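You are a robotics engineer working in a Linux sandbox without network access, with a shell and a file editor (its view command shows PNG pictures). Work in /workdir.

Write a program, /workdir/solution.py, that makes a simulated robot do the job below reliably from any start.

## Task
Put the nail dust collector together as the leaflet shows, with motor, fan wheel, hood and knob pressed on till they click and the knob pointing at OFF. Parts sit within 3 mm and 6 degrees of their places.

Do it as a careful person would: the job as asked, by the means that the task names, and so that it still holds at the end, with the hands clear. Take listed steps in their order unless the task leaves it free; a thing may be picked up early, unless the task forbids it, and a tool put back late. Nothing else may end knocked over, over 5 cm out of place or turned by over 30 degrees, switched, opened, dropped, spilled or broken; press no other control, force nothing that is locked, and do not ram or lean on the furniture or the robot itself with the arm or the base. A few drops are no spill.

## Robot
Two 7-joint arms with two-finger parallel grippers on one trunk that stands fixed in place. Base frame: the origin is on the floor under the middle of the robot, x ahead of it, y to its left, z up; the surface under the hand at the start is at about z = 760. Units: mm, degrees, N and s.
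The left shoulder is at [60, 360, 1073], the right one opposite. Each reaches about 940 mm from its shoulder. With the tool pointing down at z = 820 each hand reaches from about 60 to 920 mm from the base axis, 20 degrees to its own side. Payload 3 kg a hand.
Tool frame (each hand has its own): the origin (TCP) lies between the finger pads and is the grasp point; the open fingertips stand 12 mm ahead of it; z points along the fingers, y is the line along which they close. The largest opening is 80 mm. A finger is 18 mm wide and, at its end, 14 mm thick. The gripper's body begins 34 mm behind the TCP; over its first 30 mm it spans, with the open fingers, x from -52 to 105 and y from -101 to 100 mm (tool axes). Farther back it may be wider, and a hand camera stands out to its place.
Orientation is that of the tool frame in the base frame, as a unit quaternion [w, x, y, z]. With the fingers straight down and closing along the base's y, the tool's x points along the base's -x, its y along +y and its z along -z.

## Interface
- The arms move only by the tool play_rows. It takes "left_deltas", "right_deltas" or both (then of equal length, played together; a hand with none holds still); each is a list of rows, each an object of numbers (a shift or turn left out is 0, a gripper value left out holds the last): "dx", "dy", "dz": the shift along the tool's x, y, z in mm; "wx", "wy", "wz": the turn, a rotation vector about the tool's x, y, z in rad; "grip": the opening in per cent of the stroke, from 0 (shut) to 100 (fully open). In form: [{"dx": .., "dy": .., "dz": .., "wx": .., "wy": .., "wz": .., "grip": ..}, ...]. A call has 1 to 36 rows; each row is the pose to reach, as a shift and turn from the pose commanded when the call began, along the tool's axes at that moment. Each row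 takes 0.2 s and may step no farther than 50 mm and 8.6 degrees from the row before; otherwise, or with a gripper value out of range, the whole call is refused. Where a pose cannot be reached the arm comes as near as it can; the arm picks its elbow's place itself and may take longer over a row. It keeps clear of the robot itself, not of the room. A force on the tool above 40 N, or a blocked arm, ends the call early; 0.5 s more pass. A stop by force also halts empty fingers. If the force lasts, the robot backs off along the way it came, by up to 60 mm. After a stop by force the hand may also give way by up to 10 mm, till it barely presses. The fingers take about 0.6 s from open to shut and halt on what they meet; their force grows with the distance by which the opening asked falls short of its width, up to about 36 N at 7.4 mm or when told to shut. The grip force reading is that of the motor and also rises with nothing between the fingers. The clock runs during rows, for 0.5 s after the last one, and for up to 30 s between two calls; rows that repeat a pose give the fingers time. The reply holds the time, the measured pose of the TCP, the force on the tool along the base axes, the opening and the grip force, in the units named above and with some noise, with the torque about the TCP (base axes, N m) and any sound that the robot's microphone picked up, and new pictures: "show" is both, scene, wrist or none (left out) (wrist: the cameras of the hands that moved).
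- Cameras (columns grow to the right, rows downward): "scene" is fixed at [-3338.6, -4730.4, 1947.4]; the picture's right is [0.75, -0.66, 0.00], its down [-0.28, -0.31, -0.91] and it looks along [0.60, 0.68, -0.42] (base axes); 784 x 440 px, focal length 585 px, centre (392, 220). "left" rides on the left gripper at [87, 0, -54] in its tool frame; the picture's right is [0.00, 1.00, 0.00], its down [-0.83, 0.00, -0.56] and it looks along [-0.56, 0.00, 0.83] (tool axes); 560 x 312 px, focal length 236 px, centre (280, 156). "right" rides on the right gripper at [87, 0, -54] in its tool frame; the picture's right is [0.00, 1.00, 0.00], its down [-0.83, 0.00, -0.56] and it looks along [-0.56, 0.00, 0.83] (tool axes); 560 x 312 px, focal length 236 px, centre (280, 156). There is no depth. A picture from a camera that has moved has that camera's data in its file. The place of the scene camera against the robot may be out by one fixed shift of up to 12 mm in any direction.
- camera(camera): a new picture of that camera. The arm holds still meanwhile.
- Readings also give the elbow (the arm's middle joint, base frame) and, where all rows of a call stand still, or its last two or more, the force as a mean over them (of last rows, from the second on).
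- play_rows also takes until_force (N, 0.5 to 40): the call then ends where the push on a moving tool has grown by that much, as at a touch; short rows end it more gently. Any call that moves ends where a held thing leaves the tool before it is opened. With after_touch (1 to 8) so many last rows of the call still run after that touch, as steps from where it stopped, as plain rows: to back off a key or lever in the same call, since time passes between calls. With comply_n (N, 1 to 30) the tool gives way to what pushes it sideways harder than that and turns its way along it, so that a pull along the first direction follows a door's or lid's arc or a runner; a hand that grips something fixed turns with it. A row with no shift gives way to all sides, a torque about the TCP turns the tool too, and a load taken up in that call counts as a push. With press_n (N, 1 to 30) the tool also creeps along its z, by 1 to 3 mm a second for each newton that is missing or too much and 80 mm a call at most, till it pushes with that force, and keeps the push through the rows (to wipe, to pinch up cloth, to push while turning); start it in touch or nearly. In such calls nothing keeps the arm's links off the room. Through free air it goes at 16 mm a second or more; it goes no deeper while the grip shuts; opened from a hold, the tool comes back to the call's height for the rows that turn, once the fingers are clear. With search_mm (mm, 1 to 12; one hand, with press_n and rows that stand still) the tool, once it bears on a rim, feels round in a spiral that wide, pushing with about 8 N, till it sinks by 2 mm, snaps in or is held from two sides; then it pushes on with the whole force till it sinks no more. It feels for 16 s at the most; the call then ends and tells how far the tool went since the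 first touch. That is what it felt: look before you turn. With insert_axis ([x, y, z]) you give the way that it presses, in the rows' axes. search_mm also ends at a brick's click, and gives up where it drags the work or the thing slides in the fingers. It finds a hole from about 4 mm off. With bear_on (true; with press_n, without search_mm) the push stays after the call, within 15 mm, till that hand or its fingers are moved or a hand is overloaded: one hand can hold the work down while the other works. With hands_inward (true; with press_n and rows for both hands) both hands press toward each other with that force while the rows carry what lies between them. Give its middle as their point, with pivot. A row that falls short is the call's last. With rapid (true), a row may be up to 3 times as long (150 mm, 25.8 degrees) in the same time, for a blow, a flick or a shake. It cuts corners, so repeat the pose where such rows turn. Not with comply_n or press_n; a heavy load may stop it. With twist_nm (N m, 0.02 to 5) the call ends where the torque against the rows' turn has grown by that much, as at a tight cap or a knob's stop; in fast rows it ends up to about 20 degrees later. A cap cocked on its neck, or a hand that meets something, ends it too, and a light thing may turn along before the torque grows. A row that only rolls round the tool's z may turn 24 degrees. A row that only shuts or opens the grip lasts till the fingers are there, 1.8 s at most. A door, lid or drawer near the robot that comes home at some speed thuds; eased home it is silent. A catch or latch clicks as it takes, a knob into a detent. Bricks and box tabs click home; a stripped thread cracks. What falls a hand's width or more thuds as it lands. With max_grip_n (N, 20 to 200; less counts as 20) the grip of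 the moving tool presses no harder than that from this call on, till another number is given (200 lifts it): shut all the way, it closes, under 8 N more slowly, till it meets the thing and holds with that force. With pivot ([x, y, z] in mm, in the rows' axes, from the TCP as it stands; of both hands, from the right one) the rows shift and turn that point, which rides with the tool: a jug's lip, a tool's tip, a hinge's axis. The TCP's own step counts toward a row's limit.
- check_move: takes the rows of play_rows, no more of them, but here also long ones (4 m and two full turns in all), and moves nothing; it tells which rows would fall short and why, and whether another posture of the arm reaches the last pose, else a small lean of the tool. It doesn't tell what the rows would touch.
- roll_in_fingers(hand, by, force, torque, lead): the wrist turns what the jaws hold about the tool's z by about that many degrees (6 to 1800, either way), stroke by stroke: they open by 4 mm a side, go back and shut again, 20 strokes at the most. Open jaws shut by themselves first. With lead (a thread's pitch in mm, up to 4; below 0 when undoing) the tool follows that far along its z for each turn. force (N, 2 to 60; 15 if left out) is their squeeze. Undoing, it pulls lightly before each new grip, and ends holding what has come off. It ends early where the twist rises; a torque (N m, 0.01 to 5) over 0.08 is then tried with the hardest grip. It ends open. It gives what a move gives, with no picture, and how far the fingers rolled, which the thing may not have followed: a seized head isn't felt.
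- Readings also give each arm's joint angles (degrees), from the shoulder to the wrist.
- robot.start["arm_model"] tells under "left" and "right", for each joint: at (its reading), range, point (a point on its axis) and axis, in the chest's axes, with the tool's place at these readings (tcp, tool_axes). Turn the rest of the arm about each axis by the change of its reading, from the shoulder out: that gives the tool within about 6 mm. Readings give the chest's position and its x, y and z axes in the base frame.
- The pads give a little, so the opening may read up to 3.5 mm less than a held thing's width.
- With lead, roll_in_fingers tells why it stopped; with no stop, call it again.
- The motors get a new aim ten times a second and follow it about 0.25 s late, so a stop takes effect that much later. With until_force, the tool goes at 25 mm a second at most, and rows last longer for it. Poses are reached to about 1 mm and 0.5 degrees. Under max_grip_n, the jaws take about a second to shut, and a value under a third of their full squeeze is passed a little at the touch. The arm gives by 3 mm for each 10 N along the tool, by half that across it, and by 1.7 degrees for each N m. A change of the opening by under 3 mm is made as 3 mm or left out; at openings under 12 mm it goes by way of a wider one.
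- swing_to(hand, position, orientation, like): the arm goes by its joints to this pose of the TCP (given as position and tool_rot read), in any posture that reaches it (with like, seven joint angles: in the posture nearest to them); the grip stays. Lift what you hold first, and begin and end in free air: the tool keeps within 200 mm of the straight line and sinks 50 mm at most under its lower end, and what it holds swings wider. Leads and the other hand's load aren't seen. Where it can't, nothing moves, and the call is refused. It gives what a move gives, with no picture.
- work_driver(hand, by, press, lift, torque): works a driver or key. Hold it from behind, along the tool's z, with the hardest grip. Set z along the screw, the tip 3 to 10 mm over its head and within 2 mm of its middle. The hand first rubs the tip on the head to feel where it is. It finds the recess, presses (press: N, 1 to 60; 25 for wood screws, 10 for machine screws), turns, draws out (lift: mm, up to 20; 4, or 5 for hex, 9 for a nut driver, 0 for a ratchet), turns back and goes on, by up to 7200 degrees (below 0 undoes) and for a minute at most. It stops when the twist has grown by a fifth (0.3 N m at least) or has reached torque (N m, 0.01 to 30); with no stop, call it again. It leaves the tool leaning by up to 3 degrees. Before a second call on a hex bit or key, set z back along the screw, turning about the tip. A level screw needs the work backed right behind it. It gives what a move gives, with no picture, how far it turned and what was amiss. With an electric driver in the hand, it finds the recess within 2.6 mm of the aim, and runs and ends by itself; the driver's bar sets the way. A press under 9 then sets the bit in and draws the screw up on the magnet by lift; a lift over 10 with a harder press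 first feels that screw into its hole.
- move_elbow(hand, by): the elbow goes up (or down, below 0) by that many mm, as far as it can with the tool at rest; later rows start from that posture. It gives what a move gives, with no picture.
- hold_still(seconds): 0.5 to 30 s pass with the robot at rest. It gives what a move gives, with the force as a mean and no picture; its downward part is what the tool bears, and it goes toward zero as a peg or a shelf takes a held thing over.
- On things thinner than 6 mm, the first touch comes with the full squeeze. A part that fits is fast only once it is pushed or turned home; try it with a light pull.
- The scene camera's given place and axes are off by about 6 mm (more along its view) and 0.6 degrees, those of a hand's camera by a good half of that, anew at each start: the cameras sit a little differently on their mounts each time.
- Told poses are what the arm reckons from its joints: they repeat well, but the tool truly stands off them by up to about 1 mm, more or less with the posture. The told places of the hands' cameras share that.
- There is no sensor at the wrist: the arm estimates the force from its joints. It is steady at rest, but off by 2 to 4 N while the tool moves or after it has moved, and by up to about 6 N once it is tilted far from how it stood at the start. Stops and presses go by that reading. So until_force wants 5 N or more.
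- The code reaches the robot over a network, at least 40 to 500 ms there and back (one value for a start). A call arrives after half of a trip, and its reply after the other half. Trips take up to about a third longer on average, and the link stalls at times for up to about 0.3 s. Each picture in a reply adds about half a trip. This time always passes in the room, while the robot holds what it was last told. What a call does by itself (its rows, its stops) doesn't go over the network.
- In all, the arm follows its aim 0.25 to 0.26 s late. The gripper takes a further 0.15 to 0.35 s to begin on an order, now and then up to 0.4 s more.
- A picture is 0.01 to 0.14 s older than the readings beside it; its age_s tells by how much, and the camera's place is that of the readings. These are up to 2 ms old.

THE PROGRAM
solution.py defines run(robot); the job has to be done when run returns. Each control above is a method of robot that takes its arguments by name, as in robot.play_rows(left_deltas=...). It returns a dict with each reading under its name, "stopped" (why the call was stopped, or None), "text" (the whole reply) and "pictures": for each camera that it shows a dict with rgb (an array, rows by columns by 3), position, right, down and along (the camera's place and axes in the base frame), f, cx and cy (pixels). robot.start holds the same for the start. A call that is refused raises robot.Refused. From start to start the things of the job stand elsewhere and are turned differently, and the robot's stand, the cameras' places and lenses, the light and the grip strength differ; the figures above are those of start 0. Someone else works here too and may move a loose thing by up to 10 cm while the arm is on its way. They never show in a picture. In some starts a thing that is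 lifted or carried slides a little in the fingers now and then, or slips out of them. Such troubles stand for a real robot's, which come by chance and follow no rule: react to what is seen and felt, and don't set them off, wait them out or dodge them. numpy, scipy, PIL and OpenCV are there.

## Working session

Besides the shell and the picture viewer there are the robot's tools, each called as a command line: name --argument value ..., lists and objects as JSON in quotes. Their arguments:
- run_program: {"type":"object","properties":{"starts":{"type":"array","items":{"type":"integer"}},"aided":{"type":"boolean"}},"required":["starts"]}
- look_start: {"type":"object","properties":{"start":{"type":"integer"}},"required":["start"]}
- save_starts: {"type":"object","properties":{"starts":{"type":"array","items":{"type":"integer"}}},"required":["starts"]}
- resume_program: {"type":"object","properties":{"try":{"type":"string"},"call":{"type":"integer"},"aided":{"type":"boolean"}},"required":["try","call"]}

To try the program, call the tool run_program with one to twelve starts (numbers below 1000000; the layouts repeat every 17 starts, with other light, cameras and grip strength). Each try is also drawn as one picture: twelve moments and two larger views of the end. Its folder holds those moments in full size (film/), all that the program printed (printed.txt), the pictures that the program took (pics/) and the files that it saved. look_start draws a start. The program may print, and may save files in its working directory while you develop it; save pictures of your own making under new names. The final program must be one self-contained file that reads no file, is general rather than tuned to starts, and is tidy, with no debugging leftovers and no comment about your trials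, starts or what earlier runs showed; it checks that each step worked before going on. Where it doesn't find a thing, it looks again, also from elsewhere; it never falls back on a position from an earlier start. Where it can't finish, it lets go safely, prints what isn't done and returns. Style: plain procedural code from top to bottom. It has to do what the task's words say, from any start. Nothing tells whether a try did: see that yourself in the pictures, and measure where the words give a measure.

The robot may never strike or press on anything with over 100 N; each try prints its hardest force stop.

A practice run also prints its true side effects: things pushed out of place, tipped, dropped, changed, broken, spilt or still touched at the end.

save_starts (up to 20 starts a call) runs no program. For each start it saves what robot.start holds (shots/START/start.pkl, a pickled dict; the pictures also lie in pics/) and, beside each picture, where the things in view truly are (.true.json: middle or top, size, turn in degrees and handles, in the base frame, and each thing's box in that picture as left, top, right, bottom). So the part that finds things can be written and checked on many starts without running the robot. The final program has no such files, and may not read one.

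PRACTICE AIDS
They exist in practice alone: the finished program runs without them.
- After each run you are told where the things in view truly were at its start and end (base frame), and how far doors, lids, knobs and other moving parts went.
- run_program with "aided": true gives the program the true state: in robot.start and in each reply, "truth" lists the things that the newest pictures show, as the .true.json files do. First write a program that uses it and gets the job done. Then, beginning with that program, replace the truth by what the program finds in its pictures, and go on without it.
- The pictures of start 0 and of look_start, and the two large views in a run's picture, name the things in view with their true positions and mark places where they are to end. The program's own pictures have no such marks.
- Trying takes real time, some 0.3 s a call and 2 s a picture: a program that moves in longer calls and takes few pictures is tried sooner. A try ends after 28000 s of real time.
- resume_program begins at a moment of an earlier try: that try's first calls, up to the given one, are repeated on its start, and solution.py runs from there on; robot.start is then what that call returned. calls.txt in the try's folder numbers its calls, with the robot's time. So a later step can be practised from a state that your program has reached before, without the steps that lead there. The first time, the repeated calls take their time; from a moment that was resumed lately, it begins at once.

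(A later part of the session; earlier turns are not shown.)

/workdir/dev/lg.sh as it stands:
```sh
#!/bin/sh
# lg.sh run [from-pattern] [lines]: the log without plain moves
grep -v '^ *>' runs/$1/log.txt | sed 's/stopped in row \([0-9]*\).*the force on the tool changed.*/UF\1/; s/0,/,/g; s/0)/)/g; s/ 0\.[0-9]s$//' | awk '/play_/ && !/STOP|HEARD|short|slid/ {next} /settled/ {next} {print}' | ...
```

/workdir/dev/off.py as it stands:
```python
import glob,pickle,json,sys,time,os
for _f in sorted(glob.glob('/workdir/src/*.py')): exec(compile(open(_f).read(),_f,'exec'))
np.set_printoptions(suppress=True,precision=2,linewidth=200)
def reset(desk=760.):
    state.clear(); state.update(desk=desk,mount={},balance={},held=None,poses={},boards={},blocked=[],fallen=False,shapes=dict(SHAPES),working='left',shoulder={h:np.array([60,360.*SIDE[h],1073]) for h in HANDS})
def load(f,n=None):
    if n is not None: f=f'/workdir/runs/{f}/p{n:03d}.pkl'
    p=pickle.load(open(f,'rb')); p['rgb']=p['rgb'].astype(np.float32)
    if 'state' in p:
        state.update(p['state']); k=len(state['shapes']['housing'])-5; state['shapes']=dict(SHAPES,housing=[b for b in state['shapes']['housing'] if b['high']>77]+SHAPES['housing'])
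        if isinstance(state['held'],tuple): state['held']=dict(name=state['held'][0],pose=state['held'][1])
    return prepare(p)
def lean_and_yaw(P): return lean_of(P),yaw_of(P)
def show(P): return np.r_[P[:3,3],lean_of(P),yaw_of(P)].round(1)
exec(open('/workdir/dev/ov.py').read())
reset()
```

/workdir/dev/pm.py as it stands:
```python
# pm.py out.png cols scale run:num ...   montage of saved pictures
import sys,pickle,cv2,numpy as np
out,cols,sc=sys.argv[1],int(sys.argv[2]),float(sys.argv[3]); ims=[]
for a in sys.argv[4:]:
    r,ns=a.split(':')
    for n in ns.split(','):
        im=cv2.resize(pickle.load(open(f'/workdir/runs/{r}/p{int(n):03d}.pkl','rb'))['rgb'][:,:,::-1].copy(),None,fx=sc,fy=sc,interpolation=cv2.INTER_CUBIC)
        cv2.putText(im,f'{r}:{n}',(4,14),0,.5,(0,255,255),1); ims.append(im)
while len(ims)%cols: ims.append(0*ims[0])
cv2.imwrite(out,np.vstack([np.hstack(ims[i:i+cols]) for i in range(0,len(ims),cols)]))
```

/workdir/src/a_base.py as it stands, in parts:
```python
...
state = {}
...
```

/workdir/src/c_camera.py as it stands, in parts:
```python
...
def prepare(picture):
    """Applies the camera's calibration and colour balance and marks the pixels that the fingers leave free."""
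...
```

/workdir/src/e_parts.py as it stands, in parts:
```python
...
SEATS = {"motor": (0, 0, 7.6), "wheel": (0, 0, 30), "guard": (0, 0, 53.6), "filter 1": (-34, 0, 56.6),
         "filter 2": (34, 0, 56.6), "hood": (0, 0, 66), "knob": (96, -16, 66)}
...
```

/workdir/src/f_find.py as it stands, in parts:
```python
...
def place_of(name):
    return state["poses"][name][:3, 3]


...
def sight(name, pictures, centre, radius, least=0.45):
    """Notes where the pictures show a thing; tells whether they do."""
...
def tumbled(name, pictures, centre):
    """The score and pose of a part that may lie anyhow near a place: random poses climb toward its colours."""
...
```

run_program --starts '[5,6,7,8,9,10,11,12,13,14,15,16]' --aided true

```text
start 5: the program ran to its end; ended at 524 s after 194 calls; force stops 0; side effects: none; picture: runs/018_start5/film.png
truly, at the start (base frame, mm): dust collector housing middle [756.0, -81.0, 790.0], turned -102.0 degrees; fan guard middle [799.0, 287.0, 765.0], turned 70.0 degrees; filter cassette middle [605.0, -428.0, 769.0], turned -99.0 degrees; filter cassette middle [702.0, -454.0, 769.0], turned -16.0 degrees; fan motor middle [747.0, 95.0, 775.0], turned -104.0 degrees; fan wheel middle [844.0, 108.0, 768.0], turned 127.0 degrees; grille hood middle [695.0, -287.0, 775.0], turned 113.0 degrees; speed knob middle [763.0, 168.0, 766.0], turned -14.0 degrees; teal parts board middle [828.0, 172.0, 758.0], turned -104.0 degrees; blue parts board middle [685.0, -358.0, 755.0], turned -106.0 degrees
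truly, at the end (base frame, mm): dust collector housing middle [757.0, -81.0, 790.0], turned -102.0 degrees; fan guard middle [799.0, 287.0, 765.0], turned 70.0 degrees; filter cassette middle [605.0, -428.0, 769.0], turned -99.0 degrees; filter cassette middle [702.0, -454.0, 769.0], turned -16.0 degrees; fan motor middle [761.0, -60.0, 778.0], turned -101.0 degrees; fan wheel middle [844.0, 108.0, 768.0], turned 127.0 degrees; grille hood middle [695.0, -287.0, 775.0], turned 113.0 degrees; speed knob middle [763.0, 168.0, 766.0], turned -14.0 degrees
truly, parts that move: acetone pump slides from 0 (shut) to 8 (open) mm: -0 at the start, -0 to -0 on the way, -0 at the end
Stopped: the motor can't be made out. Not fitted: motor, wheel, guard, filter 1, filter 2, hood, knob.
calls [194, 72] cpu 112

start 6: the program ran to its end; ended at 977 s after 340 calls; force stops 0; side effects: none; picture: runs/018_start6/film.png
truly, at the start (base frame, mm): dust collector housing middle [668.0, 15.0, 801.0], turned -93.0 degrees; fan guard middle [714.0, 369.0, 784.0], turned 92.0 degrees; filter cassette middle [534.0, -345.0, 780.0], turned -96.0 degrees; filter cassette middle [634.0, -351.0, 780.0], turned -9.0 degrees; fan motor middle [626.0, 191.0, 786.0], turned 13.0 degrees; fan wheel middle [708.0, 201.0, 780.0], turned -95.0 degrees; grille hood middle [689.0, -215.0, 787.0], turned -86.0 degrees; speed knob middle [626.0, 249.0, 778.0], turned 90.0 degrees; teal parts board middle [675.0, 282.0, 770.0], turned -95.0 degrees; blue parts board middle [606.0, -257.0, 766.0], turned -99.0 degrees; practice nail middle [847.0, 144.0, 774.0], turned -99.0 degrees; practice nail middle [857.0, 229.0, 774.0], turned -93.0 degrees; gel brush middle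 [768.0, -93.0, 768.0], turned -99.0 degrees; cotton pad middle [779.0, -379.0, 767.0], its own corners [[746.0, -352.0, 766.0], [751.0, -402.0, 766.0], [812.0, -405.0, 766.0], [807.0, -355.0, 766.0]], 100% lying open; gel brush middle [802.0, -97.0, 768.0], turned -96.0 degrees; cotton pad middle [787.0, -310.0, 767.0], its own corners [[759.0, -279.0, 766.0], [755.0, -328.0, 766.0], [814.0, -342.0, 766.0], [819.0, -292.0, 766.0]], 100% lying open
truly, at the end (base frame, mm): dust collector housing middle [668.0, 15.0, 801.0], turned -93.0 degrees; fan guard middle [668.0, 36.0, 825.0], turned 87.0 degrees; filter cassette middle [534.0, -345.0, 780.0], turned -96.0 degrees; filter cassette middle [634.0, -351.0, 780.0], turned -9.0 degrees; fan wheel middle [669.0, 36.0, 804.0], turned -100.0 degrees; grille hood middle [689.0, -215.0, 787.0], turned -86.0 degrees
truly, parts that move: acetone pump slides from 0 (shut) to 8 (open) mm: -0 at the start, -0 to -0 on the way, -0 at the end; pink curing lamp ten second button slides from 0 (shut) to 3 (open) mm: -0 at the start, -0 to -0 on the way, -0 at the end; pink curing lamp thirty second button slides from 0 (shut) to 3 (open) mm: -0 at the start, -0 to -0 on the way, -0 at the end
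Fitted the motor.
Fitted the wheel.
Stopped: the guard won't go into its place. Not fitted: guard, filter 1, filter 2, hood, knob.
calls [340, 91] cpu 190

start 7: the program ran to its end; ended at 890 s after 339 calls; force stops 0; side effects: none; picture: runs/018_start7/film.png
truly, at the start (base frame, mm): dust collector housing middle [664.0, 124.0, 802.0], turned 170.0 degrees; fan guard middle [776.0, 423.0, 779.0], turned 89.0 degrees; filter cassette middle [587.0, -213.0, 781.0], turned -155.0 degrees; filter cassette middle [733.0, -213.0, 781.0], turned -141.0 degrees; fan motor middle [624.0, 251.0, 787.0], turned 169.0 degrees; fan wheel middle [722.0, 296.0, 781.0], turned -91.0 degrees; grille hood middle [658.0, -61.0, 788.0], turned 150.0 degrees; speed knob middle [645.0, 366.0, 778.0], turned -84.0 degrees; blue parts board middle [657.0, -134.0, 767.0], turned -91.0 degrees; teal parts board middle [683.0, 374.0, 771.0], turned -91.0 degrees; practice nail middle [864.0, 242.0, 775.0], turned -94.0 degrees; practice nail middle [867.0, 326.0, 775.0], turned -88.0 degrees; cotton pad middle [843.0, -216.0, 768.0], its own corners [[812.0, -187.0, 767.0], [812.0, -237.0, 767.0], [873.0, -245.0, 767.0], [873.0, -195.0, 767.0]], 100% lying open
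truly, at the end (base frame, mm): dust collector housing middle [664.0, 124.0, 802.0], turned 170.0 degrees; fan guard middle [685.0, 121.0, 826.0], turned -10.0 degrees; filter cassette middle [587.0, -213.0, 781.0], turned -155.0 degrees; filter cassette middle [733.0, -213.0, 781.0], turned -141.0 degrees; fan wheel middle [685.0, 121.0, 805.0], turned -88.0 degrees; grille hood middle [658.0, -61.0, 788.0], turned 150.0 degrees
truly, parts that move: pink curing lamp ten second button slides from 0 (shut) to 3 (open) mm: -0 at the start, -0 to -0 on the way, -0 at the end; pink curing lamp thirty second button slides from 0 (shut) to 3 (open) mm: -0 at the start, -0 to -0 on the way, -0 at the end; pink curing lamp sixty second button slides from 0 (shut) to 3 (open) mm: -0 at the start, -0 to -0 on the way, -0 at the end; drill bit turns from 0 (shut) to 360 (open) degrees: 0 at the start, 0 to 0 on the way, 0 at the end
Fitted the motor.
Fitted the wheel.
Stopped: the guard won't go into its place. Not fitted: guard, filter 1, filter 2, hood, knob.
calls [339, 90] cpu 190

start 8: the program ran to its end; ended at 901 s after 337 calls; force stops 0; side effects: none; picture: runs/018_start8/film.png
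truly, at the start (base frame, mm): dust collector housing middle [668.0, 162.0, 788.0], turned -86.0 degrees; fan guard middle [720.0, 499.0, 767.0], turned 100.0 degrees; filter cassette middle [654.0, -217.0, 767.0], turned 5.0 degrees; filter cassette middle [759.0, -197.0, 767.0], turned 56.0 degrees; fan motor middle [573.0, 345.0, 773.0], turned -90.0 degrees; fan wheel middle [673.0, 362.0, 767.0], turned -90.0 degrees; grille hood middle [683.0, -60.0, 774.0], turned -1.0 degrees; speed knob middle [571.0, 420.0, 765.0], turned 0.0 degrees; blue parts board middle [689.0, -125.0, 753.0], turned -85.0 degrees; teal parts board middle [633.0, 440.0, 757.0], turned -90.0 degrees; cotton pad middle [909.0, -184.0, 754.0], its own corners [[871.0, -167.0, 753.0], [888.0, -214.0, 753.0], [948.0, -201.0, 753.0], [930.0, -154.0, 753.0]], 100% lying open; practice nail middle [838.0, 339.0, 761.0], turned -84.0 degrees; gel brush middle [824.0, 89.0, 755.0], turned -84.0 degrees; cotton pad middle [899.0, -115.0, 754.0], its own corners [[864.0, -92.0, 753.0], [873.0, -141.0, 753.0], [934.0, -139.0, 753.0], [925.0, -89.0, 753.0]], 100% lying open
truly, at the end (base frame, mm): dust collector housing middle [668.0, 162.0, 788.0], turned -86.0 degrees; fan guard middle [666.0, 183.0, 812.0], turned 95.0 degrees; filter cassette middle [654.0, -217.0, 767.0], turned 5.0 degrees; filter cassette middle [759.0, -197.0, 767.0], turned 56.0 degrees; fan wheel middle [666.0, 183.0, 791.0], turned -85.0 degrees; grille hood middle [683.0, -60.0, 774.0], turned -1.0 degrees
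truly, parts that move: acetone pump slides from 0 (shut) to 8 (open) mm: -0 at the start, -0 to -0 on the way, -0 at the end; pink curing lamp ten second button slides from 0 (shut) to 3 (open) mm: -0 at the start, -0 to -0 on the way, -0 at the end; pink curing lamp thirty second button slides from 0 (shut) to 3 (open) mm: -0 at the start, -0 to -0 on the way, -0 at the end; pink curing lamp sixty second button slides from 0 (shut) to 3 (open) mm: -0 at the start, -0 to -0 on the way, -0 at the end
Fitted the motor.
Fitted the wheel.
Stopped: the guard won't go into its place. Not fitted: guard, filter 1, filter 2, hood, knob.
calls [337, 90] cpu 187

start 9: the program ran to its end; ended at 932 s after 338 calls; force stops 0; side effects: none; picture: runs/018_start9/film.png
truly, at the start (base frame, mm): dust collector housing middle [657.0, 25.0, 798.0], turned -96.0 degrees; fan guard middle [649.0, 396.0, 778.0], turned -85.0 degrees; filter cassette middle [564.0, -338.0, 777.0], turned -81.0 degrees; filter cassette middle [693.0, -344.0, 777.0], turned 5.0 degrees; fan motor middle [571.0, 188.0, 783.0], turned -90.0 degrees; fan wheel middle [657.0, 215.0, 776.0], turned -22.0 degrees; grille hood middle [604.0, -190.0, 783.0], turned -61.0 degrees; speed knob middle [569.0, 263.0, 774.0], turned 0.0 degrees; blue parts board middle [642.0, -261.0, 763.0], turned -85.0 degrees; teal parts board middle [631.0, 283.0, 766.0], turned -90.0 degrees; cotton pad middle [821.0, -364.0, 763.0], its own corners [[786.0, -341.0, 763.0], [796.0, -391.0, 763.0], [857.0, -386.0, 763.0], [846.0, -337.0, 763.0]], 100% lying open; cotton pad middle [821.0, -295.0, 764.0], its own corners [[790.0, -267.0, 763.0], [791.0, -316.0, 763.0], [852.0, -323.0, 763.0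], [850.0, -273.0, 763.0]], 100% lying open; instrument tray middle [827.0, -512.0, 775.0], turned -90.0 degrees
truly, at the end (base frame, mm): dust collector housing middle [657.0, 25.0, 798.0], turned -96.0 degrees; fan guard middle [659.0, 46.0, 821.0], turned -96.0 degrees; filter cassette middle [564.0, -338.0, 777.0], turned -81.0 degrees; filter cassette middle [693.0, -344.0, 777.0], turned 5.0 degrees; fan wheel middle [659.0, 47.0, 801.0], turned -27.0 degrees; grille hood middle [604.0, -190.0, 783.0], turned -61.0 degrees; dust collector leaflet middle [607.0, 702.0, 893.0], turned -88.0 degrees
truly, parts that move: acetone pump slides from 0 (shut) to 8 (open) mm: -0 at the start, -0 to -0 on the way, -0 at the end
Fitted the motor.
Fitted the wheel.
Stopped: the guard won't go into its place. Not fitted: guard, filter 1, filter 2, hood, knob.
calls [338, 91] cpu 189

start 10: the simulator could not run this start; take another

start 11: the program ran to its end; ended at 886 s after 335 calls; force stops 0; side effects: none; picture: runs/018_start11/film.png
truly, at the start (base frame, mm): dust collector housing middle [618.0, 27.0, 804.0], turned -92.0 degrees; fan guard middle [634.0, 362.0, 785.0], turned -107.0 degrees; filter cassette middle [573.0, -342.0, 783.0], turned -6.0 degrees; filter cassette middle [659.0, -351.0, 783.0], turned -6.0 degrees; fan motor middle [619.0, 190.0, 789.0], turned -81.0 degrees; fan wheel middle [715.0, 223.0, 782.0], turned -81.0 degrees; grille hood middle [685.0, -203.0, 789.0], turned 30.0 degrees; speed knob middle [628.0, 239.0, 780.0], turned -80.0 degrees; blue parts board middle [625.0, -259.0, 769.0], turned -96.0 degrees; teal parts board middle [664.0, 293.0, 772.0], turned -81.0 degrees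; practice nail middle [855.0, 165.0, 777.0], turned -95.0 degrees; practice nail middle [859.0, 250.0, 777.0], turned -89.0 degrees; cotton pad middle [827.0, -362.0, 769.0], its own corners [[792.0, -338.0, 769.0], [801.0, -387.0, 769.0], [861.0, -386.0, 769.0], [853.0, -336.0, 769.0]], 100% lying open; cotton pad middle [830.0, -293.0, 770.0], its own corners [[800.0, -263.0, 769.0], [799.0, -313.0, 769.0], [859.0, -322.0, 769.0], [860.0, -272.0, 769.0]], 100% lying open; practice nail middle [862.0, 335.0, 777.0], turned -89.0 degrees; instrument tray middle [826.0, -509.0, 781.0], turned -92.0 degrees
truly, at the end (base frame, mm): dust collector housing middle [618.0, 27.0, 804.0], turned -92.0 degrees; fan guard middle [619.0, 49.0, 827.0], turned -91.0 degrees; filter cassette middle [573.0, -342.0, 783.0], turned -6.0 degrees; filter cassette middle [659.0, -351.0, 783.0], turned -6.0 degrees; fan wheel middle [619.0, 49.0, 807.0], turned -82.0 degrees; grille hood middle [685.0, -203.0, 789.0], turned 30.0 degrees; speed knob middle [628.0, 239.0, 780.0], turned -80.0 degrees
truly, parts that move: acetone pump slides from 0 (shut) to 8 (open) mm: -0 at the start, -0 to -0 on the way, -0 at the end
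Fitted the motor.
Fitted the wheel.
Stopped: the guard won't go into its place. Not fitted: guard, filter 1, filter 2, hood, knob.
calls [335, 90] cpu 194

start 12: the program did not end by itself; ended at 68 s after 31 calls; force stops 0; side effects: none; picture: runs/018_start12/film.png
truly, at the start (base frame, mm): dust collector housing middle [749.0, -113.0, 800.0], turned -6.0 degrees; fan guard middle [879.0, 222.0, 780.0], turned -11.0 degrees; filter cassette middle [610.0, -480.0, 779.0], turned 27.0 degrees; filter cassette middle [738.0, -505.0, 779.0], turned -162.0 degrees; fan motor middle [742.0, 44.0, 785.0], turned 69.0 degrees; fan wheel middle [832.0, 32.0, 779.0], turned -106.0 degrees; grille hood middle [703.0, -319.0, 786.0], turned -52.0 degrees; speed knob middle [750.0, 116.0, 777.0], turned -16.0 degrees; blue parts board middle [696.0, -394.0, 765.0], turned -104.0 degrees
truly, at the end (base frame, mm): dust collector housing middle [749.0, -113.0, 800.0], turned -6.0 degrees; fan guard middle [879.0, 222.0, 780.0], turned -11.0 degrees; filter cassette middle [610.0, -480.0, 779.0], turned 27.0 degrees; filter cassette middle [738.0, -505.0, 779.0], turned -162.0 degrees; fan motor middle [742.0, 44.0, 785.0], turned 69.0 degrees; fan wheel middle [832.0, 32.0, 779.0], turned -106.0 degrees; grille hood middle [703.0, -319.0, 786.0], turned -52.0 degrees; speed knob middle [750.0, 116.0, 777.0], turned -16.0 degrees; teal parts board middle [815.0, 118.0, 769.0], turned -106.0 degrees; gel brush middle [857.0, -271.0, 767.0], turned -107.0 degrees; practice nail middle [988.0, 35.0, 773.0], turned -101.0 degrees; gel brush middle [889.0, -280.0, 767.0], turned -103.0 degrees; gel brush middle [922.0, -289.0, 767.0], turned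 -104.0 degrees; practice nail middle [1010.0, 118.0, 773.0], turned -102.0 degrees; pink gel pot middle [1005.0, -217.0, 771.0], turned -105.0 degrees; red polish pot middle [985.0, -295.0, 771.0], turned -105.0 degrees
truly, parts that move: acetone pump slides from 0 (shut) to 8 (open) mm: -0 at the start, -0 to -0 on the way, -0 at the end

start 13: the program ran to its end; ended at 987 s after 351 calls; force stops 0; side effects: none; picture: runs/018_start13/film.png
truly, at the start (base frame, mm): dust collector housing middle [782.0, -14.0, 800.0], turned -94.0 degrees; fan guard middle [831.0, 336.0, 783.0], turned 127.0 degrees; filter cassette middle [672.0, -357.0, 779.0], turned 64.0 degrees; filter cassette middle [825.0, -370.0, 779.0], turned -42.0 degrees; fan motor middle [739.0, 144.0, 785.0], turned 12.0 degrees; fan wheel middle [835.0, 172.0, 779.0], turned -91.0 degrees; grille hood middle [731.0, -205.0, 786.0], turned 80.0 degrees; speed knob middle [734.0, 231.0, 776.0], turned -1.0 degrees; blue parts board middle [746.0, -279.0, 765.0], turned -96.0 degrees; teal parts board middle [796.0, 251.0, 769.0], turned -91.0 degrees
truly, at the end (base frame, mm): dust collector housing middle [781.0, -12.0, 800.0], turned -95.0 degrees; fan guard middle [783.0, 10.0, 824.0], turned 85.0 degrees; filter cassette middle [672.0, -357.0, 779.0], turned 64.0 degrees; filter cassette middle [825.0, -370.0, 779.0], turned -42.0 degrees; fan wheel middle [783.0, 10.0, 803.0], turned -96.0 degrees; grille hood middle [731.0, -205.0, 786.0], turned 80.0 degrees; speed knob middle [734.0, 231.0, 776.0], turned -1.0 degrees
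Fitted the motor.
Fitted the wheel.
Stopped: the guard won't go into its place. Not fitted: guard, filter 1, filter 2, hood, knob.
calls [351, 94] cpu 188

start 14: the program ran to its end; ended at 963 s after 356 calls; force stops 0; side effects: none; picture: runs/018_start14/film.png
truly, at the start (base frame, mm): dust collector housing middle [665.0, 336.0, 795.0], turned -72.0 degrees; fan guard middle [576.0, 683.0, 776.0], turned -157.0 degrees; filter cassette middle [679.0, -33.0, 774.0], turned -140.0 degrees; filter cassette middle [796.0, -25.0, 774.0], turned 17.0 degrees; fan motor middle [590.0, 498.0, 780.0], turned -70.0 degrees; fan wheel middle [678.0, 548.0, 773.0], turned -70.0 degrees; grille hood middle [729.0, 115.0, 780.0], turned -73.0 degrees; speed knob middle [561.0, 549.0, 771.0], turned -29.0 degrees; teal parts board middle [614.0, 607.0, 763.0], turned -70.0 degrees
truly, at the end (base frame, mm): dust collector housing middle [665.0, 336.0, 795.0], turned -72.0 degrees; fan guard middle [658.0, 356.0, 818.0], turned -72.0 degrees; filter cassette middle [679.0, -33.0, 774.0], turned -140.0 degrees; filter cassette middle [796.0, -25.0, 774.0], turned 17.0 degrees; fan wheel middle [658.0, 356.0, 798.0], turned -63.0 degrees; grille hood middle [729.0, 115.0, 780.0], turned -73.0 degrees
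truly, parts that move: acetone pump slides from 0 (shut) to 8 (open) mm: -0 at the start, -0 to -0 on the way, -0 at the end
Fitted the motor.
Fitted the wheel.
Stopped: the guard won't go into its place. Not fitted: guard, filter 1, filter 2, hood, knob.
calls [356, 95] cpu 182

start 15: the program ran to its end; ended at 1028 s after 338 calls; force stops 0; side effects: none; picture: runs/018_start15/film.png
truly, at the start (base frame, mm): dust collector housing middle [655.0, 227.0, 800.0], turned -88.0 degrees; fan guard middle [663.0, 573.0, 778.0], turned 14.0 degrees; filter cassette middle [593.0, -142.0, 779.0], turned -9.0 degrees; filter cassette middle [716.0, -143.0, 779.0], turned 7.0 degrees; fan motor middle [557.0, 381.0, 785.0], turned 3.0 degrees; fan wheel middle [640.0, 452.0, 779.0], turned -75.0 degrees; grille hood middle [675.0, 7.0, 786.0], turned -83.0 degrees; speed knob middle [558.0, 448.0, 777.0], turned -12.0 degrees; blue parts board middle [663.0, -61.0, 765.0], turned -83.0 degrees; teal parts board middle [582.0, 518.0, 769.0], turned -75.0 degrees; cotton pad middle [847.0, -132.0, 766.0], its own corners [[809.0, -113.0, 765.0], [824.0, -161.0, 765.0], [884.0, -151.0, 765.0], [869.0, -103.0, 765.0]], 100% lying open; cotton pad middle [840.0, -64.0, 766.0], its own corners [[806.0, -39.0, 765.0], [812.0, -88.0, 765.0], [873.0, -89.0, 765.0], [866.0, -39.0, 765.0]], 100% lying open; instrument tray middle [867.0, -279.0, 777.0], turned -84.0 degrees
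truly, at the end (base frame, mm): dust collector housing middle [655.0, 227.0, 800.0], turned -88.0 degrees; fan guard middle [654.0, 248.0, 824.0], turned 92.0 degrees; filter cassette middle [593.0, -142.0, 779.0], turned -9.0 degrees; filter cassette middle [716.0, -143.0, 779.0], turned 7.0 degrees; fan wheel middle [654.0, 249.0, 803.0], turned -75.0 degrees; grille hood middle [675.0, 7.0, 786.0], turned -83.0 degrees; teal parts board middle [582.0, 518.0, 769.0], turned -75.0 degrees
truly, parts that move: acetone pump slides from 0 (shut) to 8 (open) mm: -0 at the start, -0 to -0 on the way, -0 at the end; pink curing lamp ten second button slides from 0 (shut) to 3 (open) mm: -0 at the start, -0 to -0 on the way, -0 at the end; pink curing lamp thirty second button slides from 0 (shut) to 3 (open) mm: -0 at the start, -0 to -0 on the way, -0 at the end; pink curing lamp sixty second button slides from 0 (shut) to 3 (open) mm: -0 at the start, -0 to -0 on the way, -0 at the end
Fitted the motor.
Fitted the wheel.
Stopped: the guard won't go into its place. Not fitted: guard, filter 1, filter 2, hood, knob.
calls [338, 90] cpu 188

start 16: the simulator could not run this start; take another
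```

```bash
cd /workdir; ls runs | grep 018; ls runs/018_start12 | head -30; tail -5 runs/018_start12/log.txt; cat runs/018_start12/printed.txt; free -g; sh dev/lg.sh 018_start9 '===== guard' 50
```

```text
018_start10
018_start11
018_start12
018_start13
018_start14
018_start15
018_start16
018_start5
018_start6
018_start7
018_start8
018_start9
calls.txt
film
film.png
log.txt
p001.pkl
p002.pkl
p003.pkl
p004.pkl
p005.pkl
p006.pkl
p007.pkl
p008.pkl
p009.pkl
p010.pkl
p011.pkl
p012.pkl
p013.pkl
p014.pkl
pics
printed.txt
solution.py
> sight filter 1 <14> [766.34, -143.91, 768.65] 550
< sight True [610.1, -480.1, 768.6, 0.7, -0.3, 26.8] ERR [0.1, -0.2, 0.6, -0.2] 4.9s
> sight filter 2 <14> [766.34, -143.91, 768.65] 550
< sight True [737.9, -504.9, 769.0, 0.5, 0.8, 17.7] ERR [0.0, -0.0, 1.0, -0.3] 4.6s
> sight hood <14> [699.35, -317.06, 771.0] 180
               total        used        free      shared  buff/cache   available
Mem:               3           0           2           0           1           3
Swap:              0           0           0
===== guard after call 85
< plan_move {cost:3.32, seat cost:0.07, hand:left, grip:[-1., 0., 18., -0., -5., -90.0], spot:None}
  #88 pic24 left [654.6, 315.4, 899.7, -0.3, 0.3, -28.7] q [4., 21., 0., 117., 0., 42., -25.0]
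  #90 pic25 left [654.2, 315.8, 899.2, 0.2, -0., 71.0] q [19., 22., -15., 117., 8., 42., 70.0]
  < sight True [651.6, 383.3, 770.9, -1., 0.8, 95.2] ERR [2.7, -12.5, 0.4, 0.2]
< measure None [650.2, 395.6, 770., -10., 0.2, 95.3] ERR [1.2, 0.9, -0.6, 0.3]
< is_seated False
  < plan_move {cost:3.19, seat cost:0.07, hand:left, grip:[-1., 0., 18., -0., -5., -90.0], spot:None}
    #93 pic26 left [650.1, 400., 814., -4.7, 0.8, 5.3] q [-1., 31., -3., 117., 11., 34., -8.0]
    fit (pic26) moved [-0.2, -0.7, 0., 0., -0., -0.1] [0.71]
  < pick_up True
      #100 pic27 left [659.4, 45.8, 873.5, 4.8, -0.4, -5.9] q [30., 37., -1., 95., -5., 50., 26.0]
      held moved [0.1, 0.5, -1., -3.4, -0.2, -0.1]
    < look_at_held pic27 ERR [0.4, -0.3, 0.3, 0.2]
    fit (pic27) moved [0.2, -0.3, 0., -0., -0., 0.0] [0.83]
      #102 pic28 left [659.3, 46.3, 872.2, 2., 0., -6.0] q [28., 36., 0., 96., -2., 48., 24.0]
      held moved [0.3, -0.9, -0.1, 0., -0.1, -0.1]
    < look_at_held pic28 ERR [0.8, -0., -0., 0.3]
    fit (pic28) moved [-0.4, -0.3, -0.1, 0., -0., 0.0] [0.81]
  < line_up [659., 46.4, 813.9, 0., -0., 84.2] [659., 46.4, 760.3, 0., -0., -95.8] ERR [-0.2, -0., 0.3, 0.2]
  < lower_into_seat True [-0.1, -0.2, 53.6, 0., -0.3, -179.9]
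  < let_go None
< move_part None 1.2s
  #111 pic29 left [658.4, 46.6, 949., -0.2, -0., 7.1] q [28., 29., -1., 96., 1., 55., 34.0]
  #113 pic30 left [659.1, 45.9, 950.4, 0.1, -0.2, -92.3] q [15., 30., 15., 96., -10., 55., -59.0]
  < sight True [659.3, 46.8, 760.5, -0., -0., -95.8] ERR [0.1, 0.4, 0.5, 0.2]
  < sight False [659., 46.4, 813.9, 0., -0., 84.2] ERR [-0., 0.4, 0.4, 0.2]
< measure None [659.4, 46.5, 827., 0., 0., 84.2] ERR [0.4, 0.5, 13.5, 0.2] 1.4s
< is_seated False
  < plan_move {cost:0.14, seat cost:0.07, hand:left, grip:[0., 0., 16., -0., 0., -90.0], spot:None}
    #116 pic31 left [659.4, 46.5, 868.6, -0.2, 0.1, -6.0] q [27., 36., 1., 97., -0., 47., 22.0]
    fit (pic31) moved [0.4, 0., -0., -0., 0., -0.0] [0.64]
  < pick_up False
< move_part None
  #124 pic32 left [660.1, 47.8, 950.2, -0.2, 0.1, 7.5] q [28., 29., -1., 96., 1., 55., 34.0]
  #126 pic33 left [659.3, 47.1, 949.1, 0.2, 0.3, -92.4] q [16., 30., 13., 95., -8., 56., -60.0]
  < sight True [659.4, 46.9, 760.5, -0., -0., -95.8] ERR [0.3, 0.5, 0.5, 0.2]
  < sight False [659.5, 47.3, 827., 0.2, -0.1, 84.0] ERR [0.5, 1.2, 13.5, 0.0]
  #128 pic34 left [659.5, 47.5, 950.3, 0.1, -0.4, 172.3] q [3., 32., 29., 96., -18., 57., -149.0]
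  #131 pic35 left [660., 46.8, 949.5, -0., -0.2, 82.1] q [39., 30., -13., 96., 8., 55., 105.0]
  < tumbled (0.68, [659.6, 46.3, 826.7, -0., -0., 84.2]) 6.5s
< measure None [659.6, 46.3, 826.7, -0., -0., 84.2] ERR [0.6, 0.3, 13.2, 0.2] 8.3s
< is_seated False
  < plan_move {cost:0.14, seat cost:0.07, hand:left, grip:[0., 0., 16., -0., 0., -90.0], spot:None}
    #134 pic36 left [659.2, 46.4, 868.5, 0.1, -0.1, -5.4] q [27., 36., 0., 97., -1., 46., 23.0]
    fit (pic36) moved [0.2, 0.3, 0., -0., 0., 0.0] [0.66]
  < pick_up False
< move_part None
  #142 pic37 left [659.7, 45.5, 949.5, 0.1, -0.2, 7.3] q [29., 29., -2., 96., 1., 55., 35.0]
  #144 pic38 left [659.4, 46.2, 949.3, 0.2, -0.3, -92.4] q [15., 30., 15., 96., -10., 55., -59.0]
```

```bash
cd /workdir; sh dev/lg.sh 018_start5 '===== motor' 90
```

```text
===== motor after call 33
< plan_move {cost:5.25, seat cost:0.68, hand:left, grip:[-1.2, 2.2, 36.6, -10.4, -6., -60.0], spot:None}
  #35 pic16 left [746.9, 95., 891., -0.2, 0.1, 14.1] q [22., 45., -2., 78., 2., 57., 34.0]
  #37 pic17 left [747.2, 95.7, 891.7, 0.3, -0.2, -86.4] q [10., 46., 16., 78., -14., 58., -58.0]
  < sight True [746.9, 95.2, 757.3, 0.1, -0., 0.1] ERR [-0.1, 0.1, -0.7, -0.0]
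< measure None [746.9, 95.1, 757.3, 0., 0., 0.1] ERR [-0.1, 0.1, -0.7, -0.0]
< is_seated False
  < plan_move {cost:5.25, seat cost:0.68, hand:left, grip:[-1.2, 2.2, 36.6, -10.4, -6., -60.0], spot:None}
    #40 pic18 left [745.9, 97., 819.2, -10.6, -5.8, -59.8] q [7., 48., 15., 88., -5., 35., -40.0]
    fit (pic18) moved [0.5, -0.5, 0., 0., -0., 0.0] [0.85]
    #44 t=108.5 play_ l n=4 p (745.2, 97.7, 820.5) F (-0.7, 0.3, -1.3) w 0.00 STOP stopped in row 4 (left hand): the held thing left the tool; the commanded pose is now the measured one
  < pick_up False
< move_part None
  #49 pic19 left [746.6, 96.5, 941., -0.2, -0., -86.1] q [9., 42., 17., 77., -13., 62., -59.0]
  #51 pic20 left [746.8, 95.7, 940.8, 0.1, 0., 14.1] q [21., 41., 0., 77., -0., 62., 35.0]
  < sight True [761.4, -59.7, 751.1, 0., -0., -101.6] ERR [1., 0.3, -0.9, 0.4]
  < sight True [747.7, 97.7, 756.6, 0.5, 1., 0.0] ERR [-0., 0.6, -1.4, -0.0]
  #53 pic21 left [745.4, 96.3, 941.1, -0.2, 0., 88.9] q [30., 42., -12., 77., 10., 62., 105.0]
  #56 pic22 left [745.6, 96., 941.1, -0., -0.1, 179.2] q [-2., 46., 32., 76., -25., 65., -147.0]
  < tumbled (0.24, [835.4, 111.5, 764.4, 34.5, 73.8, 75.9]) 3.0s
< measure None [748.2, 97.6, 756.3, -0., 0., 0.4] ERR [0.2, 0.6, -1.7, -0.0] 5.1s
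< is_seated False
  < plan_move {cost:5.36, seat cost:0.68, hand:left, grip:[-1.2, 2.2, 36.6, -10.4, -6., -60.0], spot:None}
    #59 pic23 left [746.8, 99.9, 819.5, -10.6, -5.7, -59.6] q [8., 48., 14., 88., -3., 36., -40.0]
    fit (pic23) moved [0.8, -1., 0., -0., -0., 0.0] [0.88]
  < pick_up True
      #66 pic24 left [760.4, -57.7, 882.7, -10.1, -6.6, -56.9] q [23., 58., 12., 60., -6., 52., -26.0]
      held moved [-0.1, -0.1, -1.4, 0., -0., -0.0]
    < look_at_held pic24 ERR [0.3, 0.7, 0.3, -0.0]
    fit (pic24) moved [0.5, 0.6, 0.2, -0., 0., -0.4] [0.68]
  < line_up [761.8, -59., 758.9, -0., -0., 3.1] [761.8, -59., 751.3, -0., -0., -101.9] ERR [1.4, 0.9, -0.7, 0.1]
    #69 t=170.9 play_ l n=7 until_force=6 p (760.8, -57.6, 800.5) F (-0.4, 0.1, 0.1) w 5.30 STOP UF5
    < push None
  < lower_into_seat True [-1.8, -2.7, 10.1, -0.2, 0.3, 105.0]
  < let_go None
< move_part None
  #87 pic25 left [733.6, -41.9, 941., 0., 0.2, -95.5] q [23., 56., 16., 52., -14., 73., -60.0]
  #89 pic26 left [733.2, -42.2, 941.6, -0.2, -0.1, 3.9] q [30., 54., 1., 54., -1., 72., 35.0]
  < sight True [761.1, -59.2, 751.5, -0., -0., -101.5] ERR [-0.2, 0.7, -0.5, 0.5]
  < sight True [835.1, -155.5, 757.2, 0.4, -1.6, -0.0] ERR [73.6, -95.6, -3.8, -0.0]
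  #91 pic27 left [734.5, -42.3, 940.4, 0., 0.2, 79.3] q [36., 56., -10., 52., 8., 73., 107.0]
  #94 pic28 left [733.8, -42., 942.4, 0.1, 0.3, 169.1] q [17., 58., 29., 51., -25., 75., -152.0]
  < tumbled (0.26, [828.3, 109.3, 800.3, -56., 3., 14.2]) 2.6s
    #97 pic29 right [753.1, -63., 1081.3, 0.1, 0.1, 88.3] q [6., 47., 33., 53., -23., 86., -57.0]
    #99 pic30 right [753.9, -62., 1080.9, 0.1, -0.1, -11.9] q [14., 44., 17., 53., -12., 84., 40.0]
    < sight False [761.8, -59., 758.9, -0., -0., 3.1] ERR [0.8, 1., -2.1, 0.0]
    #101 pic31 right [755., -61.5, 1081., -0., -0.1, -11.9] q [14., 44., 17., 52., -12., 85., 40.0]
    #103 pic32 right [755.8, -61.9, 1081., 0., 0.2, 88.5] q [7., 48., 32., 50., -23., 87., -57.0]
    < sight False [761.8, -59., 758.9, -0., -0., 3.1] ERR [0.8, 1., -2.1, 0.0]
    #106 pic33 left [777.8, 127.7, 1082.9, 0., -0.2, -82.9] q [3., 46., 29., 53., -20., 85., -57.0]
    #108 pic34 left [779.2, 130., 1080.9, 0.1, -0.1, 17.2] q [11., 44., 13., 53., -9., 84., 38.0]
    < sight False [761.8, -59., 758.9, -0., -0., 3.1] ERR [0.8, 1., -2.1, 0.0]
    #110 pic35 left [763.1, 169., 1081., -0.3, 0.2, 19.6] q [6., 36., 13., 67., -7., 79., 38.0]
    #112 pic36 left [764.1, 168.2, 1081.2, 0.1, -0.1, -80.2] q [-3., 38., 29., 66., -18., 80., -57.0]
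    < sight True [761.7, -60.1, 759.6, 0.7, -0.3, 0.4] ERR [0.6, -0.4, -1.4, 0.0]
  < look_around None 1.6s
  #114 pic37 left [733.7, -42.7, 940.7, 0.2, -0.3, -95.7] q [17., 58., 28., 52., -24., 74., -56.0]
  #116 pic38 left [733.2, -43.4, 941.5, -0.2, -0., 4.1] q [23., 56., 16., 53., -13., 73., 40.0]
  < sight True [761.1, -59.2, 751.5, -0., -0., -101.5] ERR [-0.2, 0.7, -0.5, 0.5] 1.1s
  < sight True [699.1, -1.8, 758.9, -0.2, 0.3, -0.0] ERR [-61.8, 58.2, -2.1, 0.0]
  #118 pic39 left [733.7, -42.9, 941.3, 0., 0.2, 79.0] q [29., 55., 4., 52., -3., 73., 111.0]
  #121 pic40 left [734.1, -43., 941.1, -0.2, 0.2, 169.3] q [12., 61., 39., 51., -34., 77., -148.0]
  < tumbled (0.26, [830.5, 97.6, 766.2, -42.2, -5.6, -55.7]) 2.8s
    #124 pic41 right [754.6, -61.6, 1078.8, -0.3, 0.3, 88.1] q [7., 48., 33., 51., -24., 87., -56.0]
    #126 pic42 right [756.2, -62.7, 1081.5, 0.1, -0., -11.7] q [14., 45., 18., 51., -13., 85., 39.0]
    < sight False [761.7, -60.1, 759.6, 0.7, -0.3, 0.4] ERR [0.6, -0.4, -1.4, 0.0]
    #128 pic43 right [755.6, -61.9, 1081.6, 0.1, -0., -11.7] q [14., 45., 18., 52., -13., 85., 40.0]
    #130 pic44 right [755.8, -61.4, 1080.8, -0., -0.2, 88.2] q [6., 48., 33., 51., -24., 86., -57.0]
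    < sight False [761.7, -60.1, 759.6, 0.7, -0.3, 0.4] ERR [0.6, -0.4, -1.4, 0.0]
    #133 pic45 left [779.9, 130.7, 1080.1, 0.4, -0.1, -82.8] q [-3., 50., 43., 51., -32., 88., -54.0]
    #135 pic46 left [779.1, 130.6, 1081.6, -0., 0., 17.4] q [2., 46., 31., 53., -22., 86., 43.0]
    < sight False [761.7, -60.1, 759.6, 0.7, -0.3, 0.4] ERR [0.6, -0.4, -1.4, 0.0]
    #137 pic47 left [763.1, 168.7, 1080.9, 0.1, 0., 19.8] q [-5., 38., 31., 66., -19., 80., 44.0]
    #139 pic48 left [764.4, 168.1, 1080.4, -0.1, -0.1, -80.0] q [-13., 43., 46., 66., -29., 82., -52.0]
    < sight True [761.6, -61.2, 758.9, -0.1, -0.4, 0.2] ERR [0.5, -1.1, -2.1, 0.0]
  < look_around None 1.8s
  #141 pic49 left [732.7, -44.2, 942.1, -0.1, 0.2, -96.0] q [11., 62., 42., 51., -38., 78., -53.0]
  #143 pic50 left [733.3, -44.4, 941.2, -0.2, -0., 3.9] q [16., 59., 30., 52., -26., 75., 44.0]
  < sight True [761., -59.3, 751.6, -0., -0., -101.4] ERR [-0.2, 0.6, -0.4, 0.6] 1.0s
  < sight True [835.1, -156., 757.2, 0.6, -1.4, -0.1] ERR [73.7, -96.1, -3.8, -0.0]
  #145 pic51 left [733.4, -44.2, 941.4, -0.1, -0.2, 79.1] q [20., 57., 21., 53., -18., 73., 116.0]
  #148 pic52 left [733.5, -44.4, 941.6, -0.2, 0.3, 169.1] q [8., 66., 51., 50., -46., 80., -146.0]
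  < tumbled (0.27, [827.2, 91.8, 771.9, -45.7, -10., 103.7]) 2.7s
    #151 pic53 right [754.8, -62.4, 1079.6, -0.2, -0.1, 88.3] q [6., 48., 34., 52., -25., 86., -56.0]
    #153 pic54 right [755.8, -63.8, 1080.7, 0.1, 0.2, -12.1] q [13., 45., 19., 52., -13., 85., 40.0]
    < sight False [761.6, -61.2, 758.9, -0.1, -0.4, 0.2] ERR [0.5, -1.1, -2.1, 0.0]
    #155 pic55 right [755.4, -61.9, 1081.9, -0.2, -0.1, -11.6] q [13., 45., 19., 51., -14., 85., 40.0]
    #157 pic56 right [755.4, -61.2, 1080.6, 0., 0.2, 87.7] q [6., 48., 34., 51., -25., 87., -56.0]
    < sight False [761.6, -61.2, 758.9, -0.1, -0.4, 0.2] ERR [0.5, -1.1, -2.1, 0.0]
    #160 pic57 left [780.8, 132.3, 1079., 0.1, 0.2, -82.5] q [-140., -52., 133., 51., 35., 89., -77.0]
```

```bash
cd /workdir; grep -n "def in_place" -A25 src_v1/h_task.py; python3 dev/pm.py out/a.png 2 1.4 018_start9:29,30 018_start5:25,26,27,28; grep -n '#4[0-8] \|#6[6-9] \|#7[0-9] \|#8[0-5] ' runs/018_start5/log.txt | cut -c1-170; tail -3 runs/018_start10/log.txt runs/018_start16/log.txt
```

```text
152:def in_place(name):
153-    """Looks whether a part that was let go sits in its seat."""
154-    hand, kind = state["working"], kind_of(name)
155-    window = WELL - SEATS[name]
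156-    blocks = [dict(shape, window=window) if shape["high"] < window[2] else shape for shape in SHAPES[kind]]
157-    pictures = [view(hand, seat_poses(name)[0, :3, 3], 190, roll) for roll in (35, -65)]
158-    seat = min(seat_poses(name), key=lambda pose: angle_between(pose, state["poses"][name]))
159-    pose, edges = fit_pose(blocks, pictures, state["poses"][name], (3, 3, 2, 1, 1, 3))
160-    return edges.mean() > 0.35 and distance(pose, seat) < 3 and (not SYMMETRY[kind] or angle_between(pose, seat) < 5)
161-
162-
163-def note_fitted(name):
164-    """From now on the part counts as a piece of the housing."""
165-    del state["poses"][name]
166-    x, y, z = SEATS[name]
167-    for shape in SHAPES[kind_of(name)]:
168-        if shape["high"] + z > WELL[2]:
169-            cover_block = block("any", shape["half"], shape["radius"], max(shape["low"] + z, 66), shape["high"] + z,
170-                                at=shape["at"] + (x, y), kind="screen")
171-            state["shapes"]["housing"] = [cover_block] + state["shapes"]["housing"]
172-
173-
174-def bring_to_seat(name):
175-    """Picks a part up and puts it in its seat, or lays it down for a better grip; tells whether it went in."""
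176-    plan = plan_move(name)
177-    hand = plan["hand"] if plan["cost"] < REGRIP_COST + 2 else nearer_hand(place_of(name))
83:    #40 pic18 left [745.9, 97.0, 819.2, -10.6, -5.8, -59.8] q [7.0, 48.0, 15.0, 88.0, -5.0, 35.0, -40.0]
85:    #41 t=102.5 play_ l n=3 p (746.00, 97.10, 819.40) F (-1.60, -0.40, 1.60) w 20.10
86:    #42 t=105.0 play_ l n=8 until_force=7 p (745.40, 97.00, 794.60) F (-0.30, 1.90, 0.40) w 20.10
87:    #43 t=106.9 play_ l n=3 p (745.70, 96.80, 793.40) F (-0.90, 1.60, 0.50) w 5.30
88:    #44 t=108.5 play_ l n=4 p (745.20, 97.70, 820.50) F (-0.70, 0.30, -1.30) w 0.00 STOP stopped in row 4 (left hand): the held thing left the tool; the commanded pose
89:    #45 t=110.4 play_ l n=3 p (745.20, 97.30, 820.70) F (-0.60, 0.40, -1.20) w 20.10
93:  #46 t=112.1 play_ l n=4 p (744.60, 97.70, 891.20) F (-0.50, 0.60, -0.10) w 20.10
94:  #47 t=114.5 play_ l n=8 p (746.60, 96.50, 941.00) F (-0.90, -0.40, -0.70) w 20.10
95:  #48 t=116.9 play_ l n=3 p (746.60, 96.50, 941.00) F (-0.90, -0.40, -0.70) w 79.90
138:      #66 pic24 left [760.4, -57.7, 882.7, -10.1, -6.6, -56.9] q [23.0, 58.0, 12.0, 60.0, -6.0, 52.0, -26.0]
144:    #67 t=167.9 play_ l n=17 until_force=7 p (760.50, -57.10, 805.10) F (-0.70, 0.40, -0.50) w 5.30
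145:    #68 t=169.1 play_ l n=2 p (761.10, -57.70, 803.40) F (-0.80, -0.70, 0.30) w 5.30
146:    #69 t=170.9 play_ l n=7 until_force=6 p (760.80, -57.60, 800.50) F (-0.40, 0.10, 0.10) w 5.30 STOP stopped in row 5 (left hand): the force on the tool changed by 
148:      #70 t=172.5 play_ l n=4 p (760.80, -57.50, 800.40) F (-4.10, 2.20, 5.80) w 5.30
149:      #71 t=174.2 play_ l n=4 p (760.70, -57.70, 800.40) F (-5.80, 3.10, 10.50) w 5.30
150:      #72 t=175.8 play_ l n=4 p (760.60, -57.50, 800.30) F (-5.90, 3.30, 12.80) w 5.30
151:      #73 t=177.4 play_ l n=4 p (760.10, -57.20, 799.50) F (-5.90, 5.10, 17.00) w 5.30
152:      #74 t=179.2 play_ l n=4 p (758.30, -55.80, 797.40) F (-11.60, 6.80, 20.60) w 5.30
153:      #75 t=180.8 play_ l n=4 p (759.00, -55.40, 796.20) F (-5.60, 3.20, 19.10) w 5.30
154:      #76 t=182.4 play_ l n=4 p (758.90, -55.40, 796.20) F (-3.90, 2.90, 23.20) w 5.30
155:      #77 t=184.2 play_ l n=4 p (758.80, -55.30, 796.30) F (-3.80, 1.70, 27.10) w 5.30
156:      #78 t=185.8 play_ l n=4 p (758.90, -55.40, 796.20) F (-6.00, 2.90, 31.80) w 5.30
157:      #79 t=187.4 play_ l n=4 p (758.70, -55.30, 796.30) F (-2.70, 1.30, 30.70) w 5.30
158:      #80 t=189.0 play_ l n=4 p (758.80, -55.40, 796.30) F (-3.50, 1.80, 33.60) w 5.30
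159:      #81 t=190.6 play_ l n=4 p (758.80, -55.30, 796.70) F (-0.60, 0.10, 0.80) w 5.30
163:    #82 t=192.2 play_ l n=3 p (758.80, -55.30, 796.70) F (-0.70, 0.10, 0.40) w 14.20
164:    #83 t=193.9 play_ l n=4 p (759.40, -55.70, 817.90) F (-1.80, 1.50, -1.40) w 14.20
165:    #84 t=195.5 play_ l n=4 p (759.40, -55.10, 891.30) F (-1.50, -0.30, -1.20) w 14.20
169:  #85 t=198.1 play_ l n=9 p (733.60, -41.90, 941.10) F (-1.30, 0.20, -1.00) w 14.20tail: option used in invalid context -- 3
```

View /workdir/out/a.png

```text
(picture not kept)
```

```bash
cd /workdir; for s in 10 16; do ls runs/018_start$s | head -5; tail -n 3 runs/018_start$s/log.txt; done; dmesg 2>/dev/null | tail -5; cat /sys/fs/cgroup/memory.events /sys/fs/cgroup/memory.max 2>/dev/null; cat > dev/t22.py <<'E'
exec(open('/workdir/dev/t10.py').read().split("if __name")[0])
import resource
def rss(): return resource.getrusage(resource.RUSAGE_SELF).ru_maxrss//1024
print(rss())
P=[load('018_start12',n) for n in range(1,15)]
S=pickle.load(open('runs/017_start12/p016.pkl','rb'))['state']; state['mount']=S['mount']; state['desk']=S['desk']
print(rss()); P=[prepare(p) for p in P]; print(rss())
for name in ('housing',*SEATS):
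    t=time.time(); print(name,sight(name,P,np.array([766,-143,768.]),550),rss(),round(time.time()-t,1))
t=time.time(); tumbled('guard',P[-4:],place_of('guard')); print(rss(),time.time()-t)
t=time.time(); tumbled('hood',P[2:6],place_of('hood')); print(rss(),time.time()-t)
E
python3 dev/t22.py
```

```text
log.txt
p001.pkl
p002.pkl
p003.pkl
p004.pkl
> sight filter 1 <14> [484.41, 474.02, 761.2] 550
< sight True [683.8, 183.7, 758.6, -0.1, 0.7, 40.0] ERR [-0.1, -0.3, 0.6, -0.0] 5.4s
> sight filter 2 <14> [484.41, 474.02, 761.2] 550
log.txt
p001.pkl
p002.pkl
p003.pkl
p004.pkl
> sight filter 2 <14> [805.1, 27.76, 768.7] 550
< sight True [826.3, -323.0, 767.9, 0.1, 1.6, 178.6] ERR [0.6, 0.0, -1.1, -0.4] 4.7s
> sight hood <14> [772.87, -167.34, 764.44] 180
92
166
200
housing True 263 10.7
motor True 327 2.3
wheel True 337 0.6
guard True 353 6.1
filter 1 True 378 3.8
filter 2 True 379 3.5
hood True 395 12.7
knob True 412 3.0
617 2.1847569942474365
654 3.933505058288574
```

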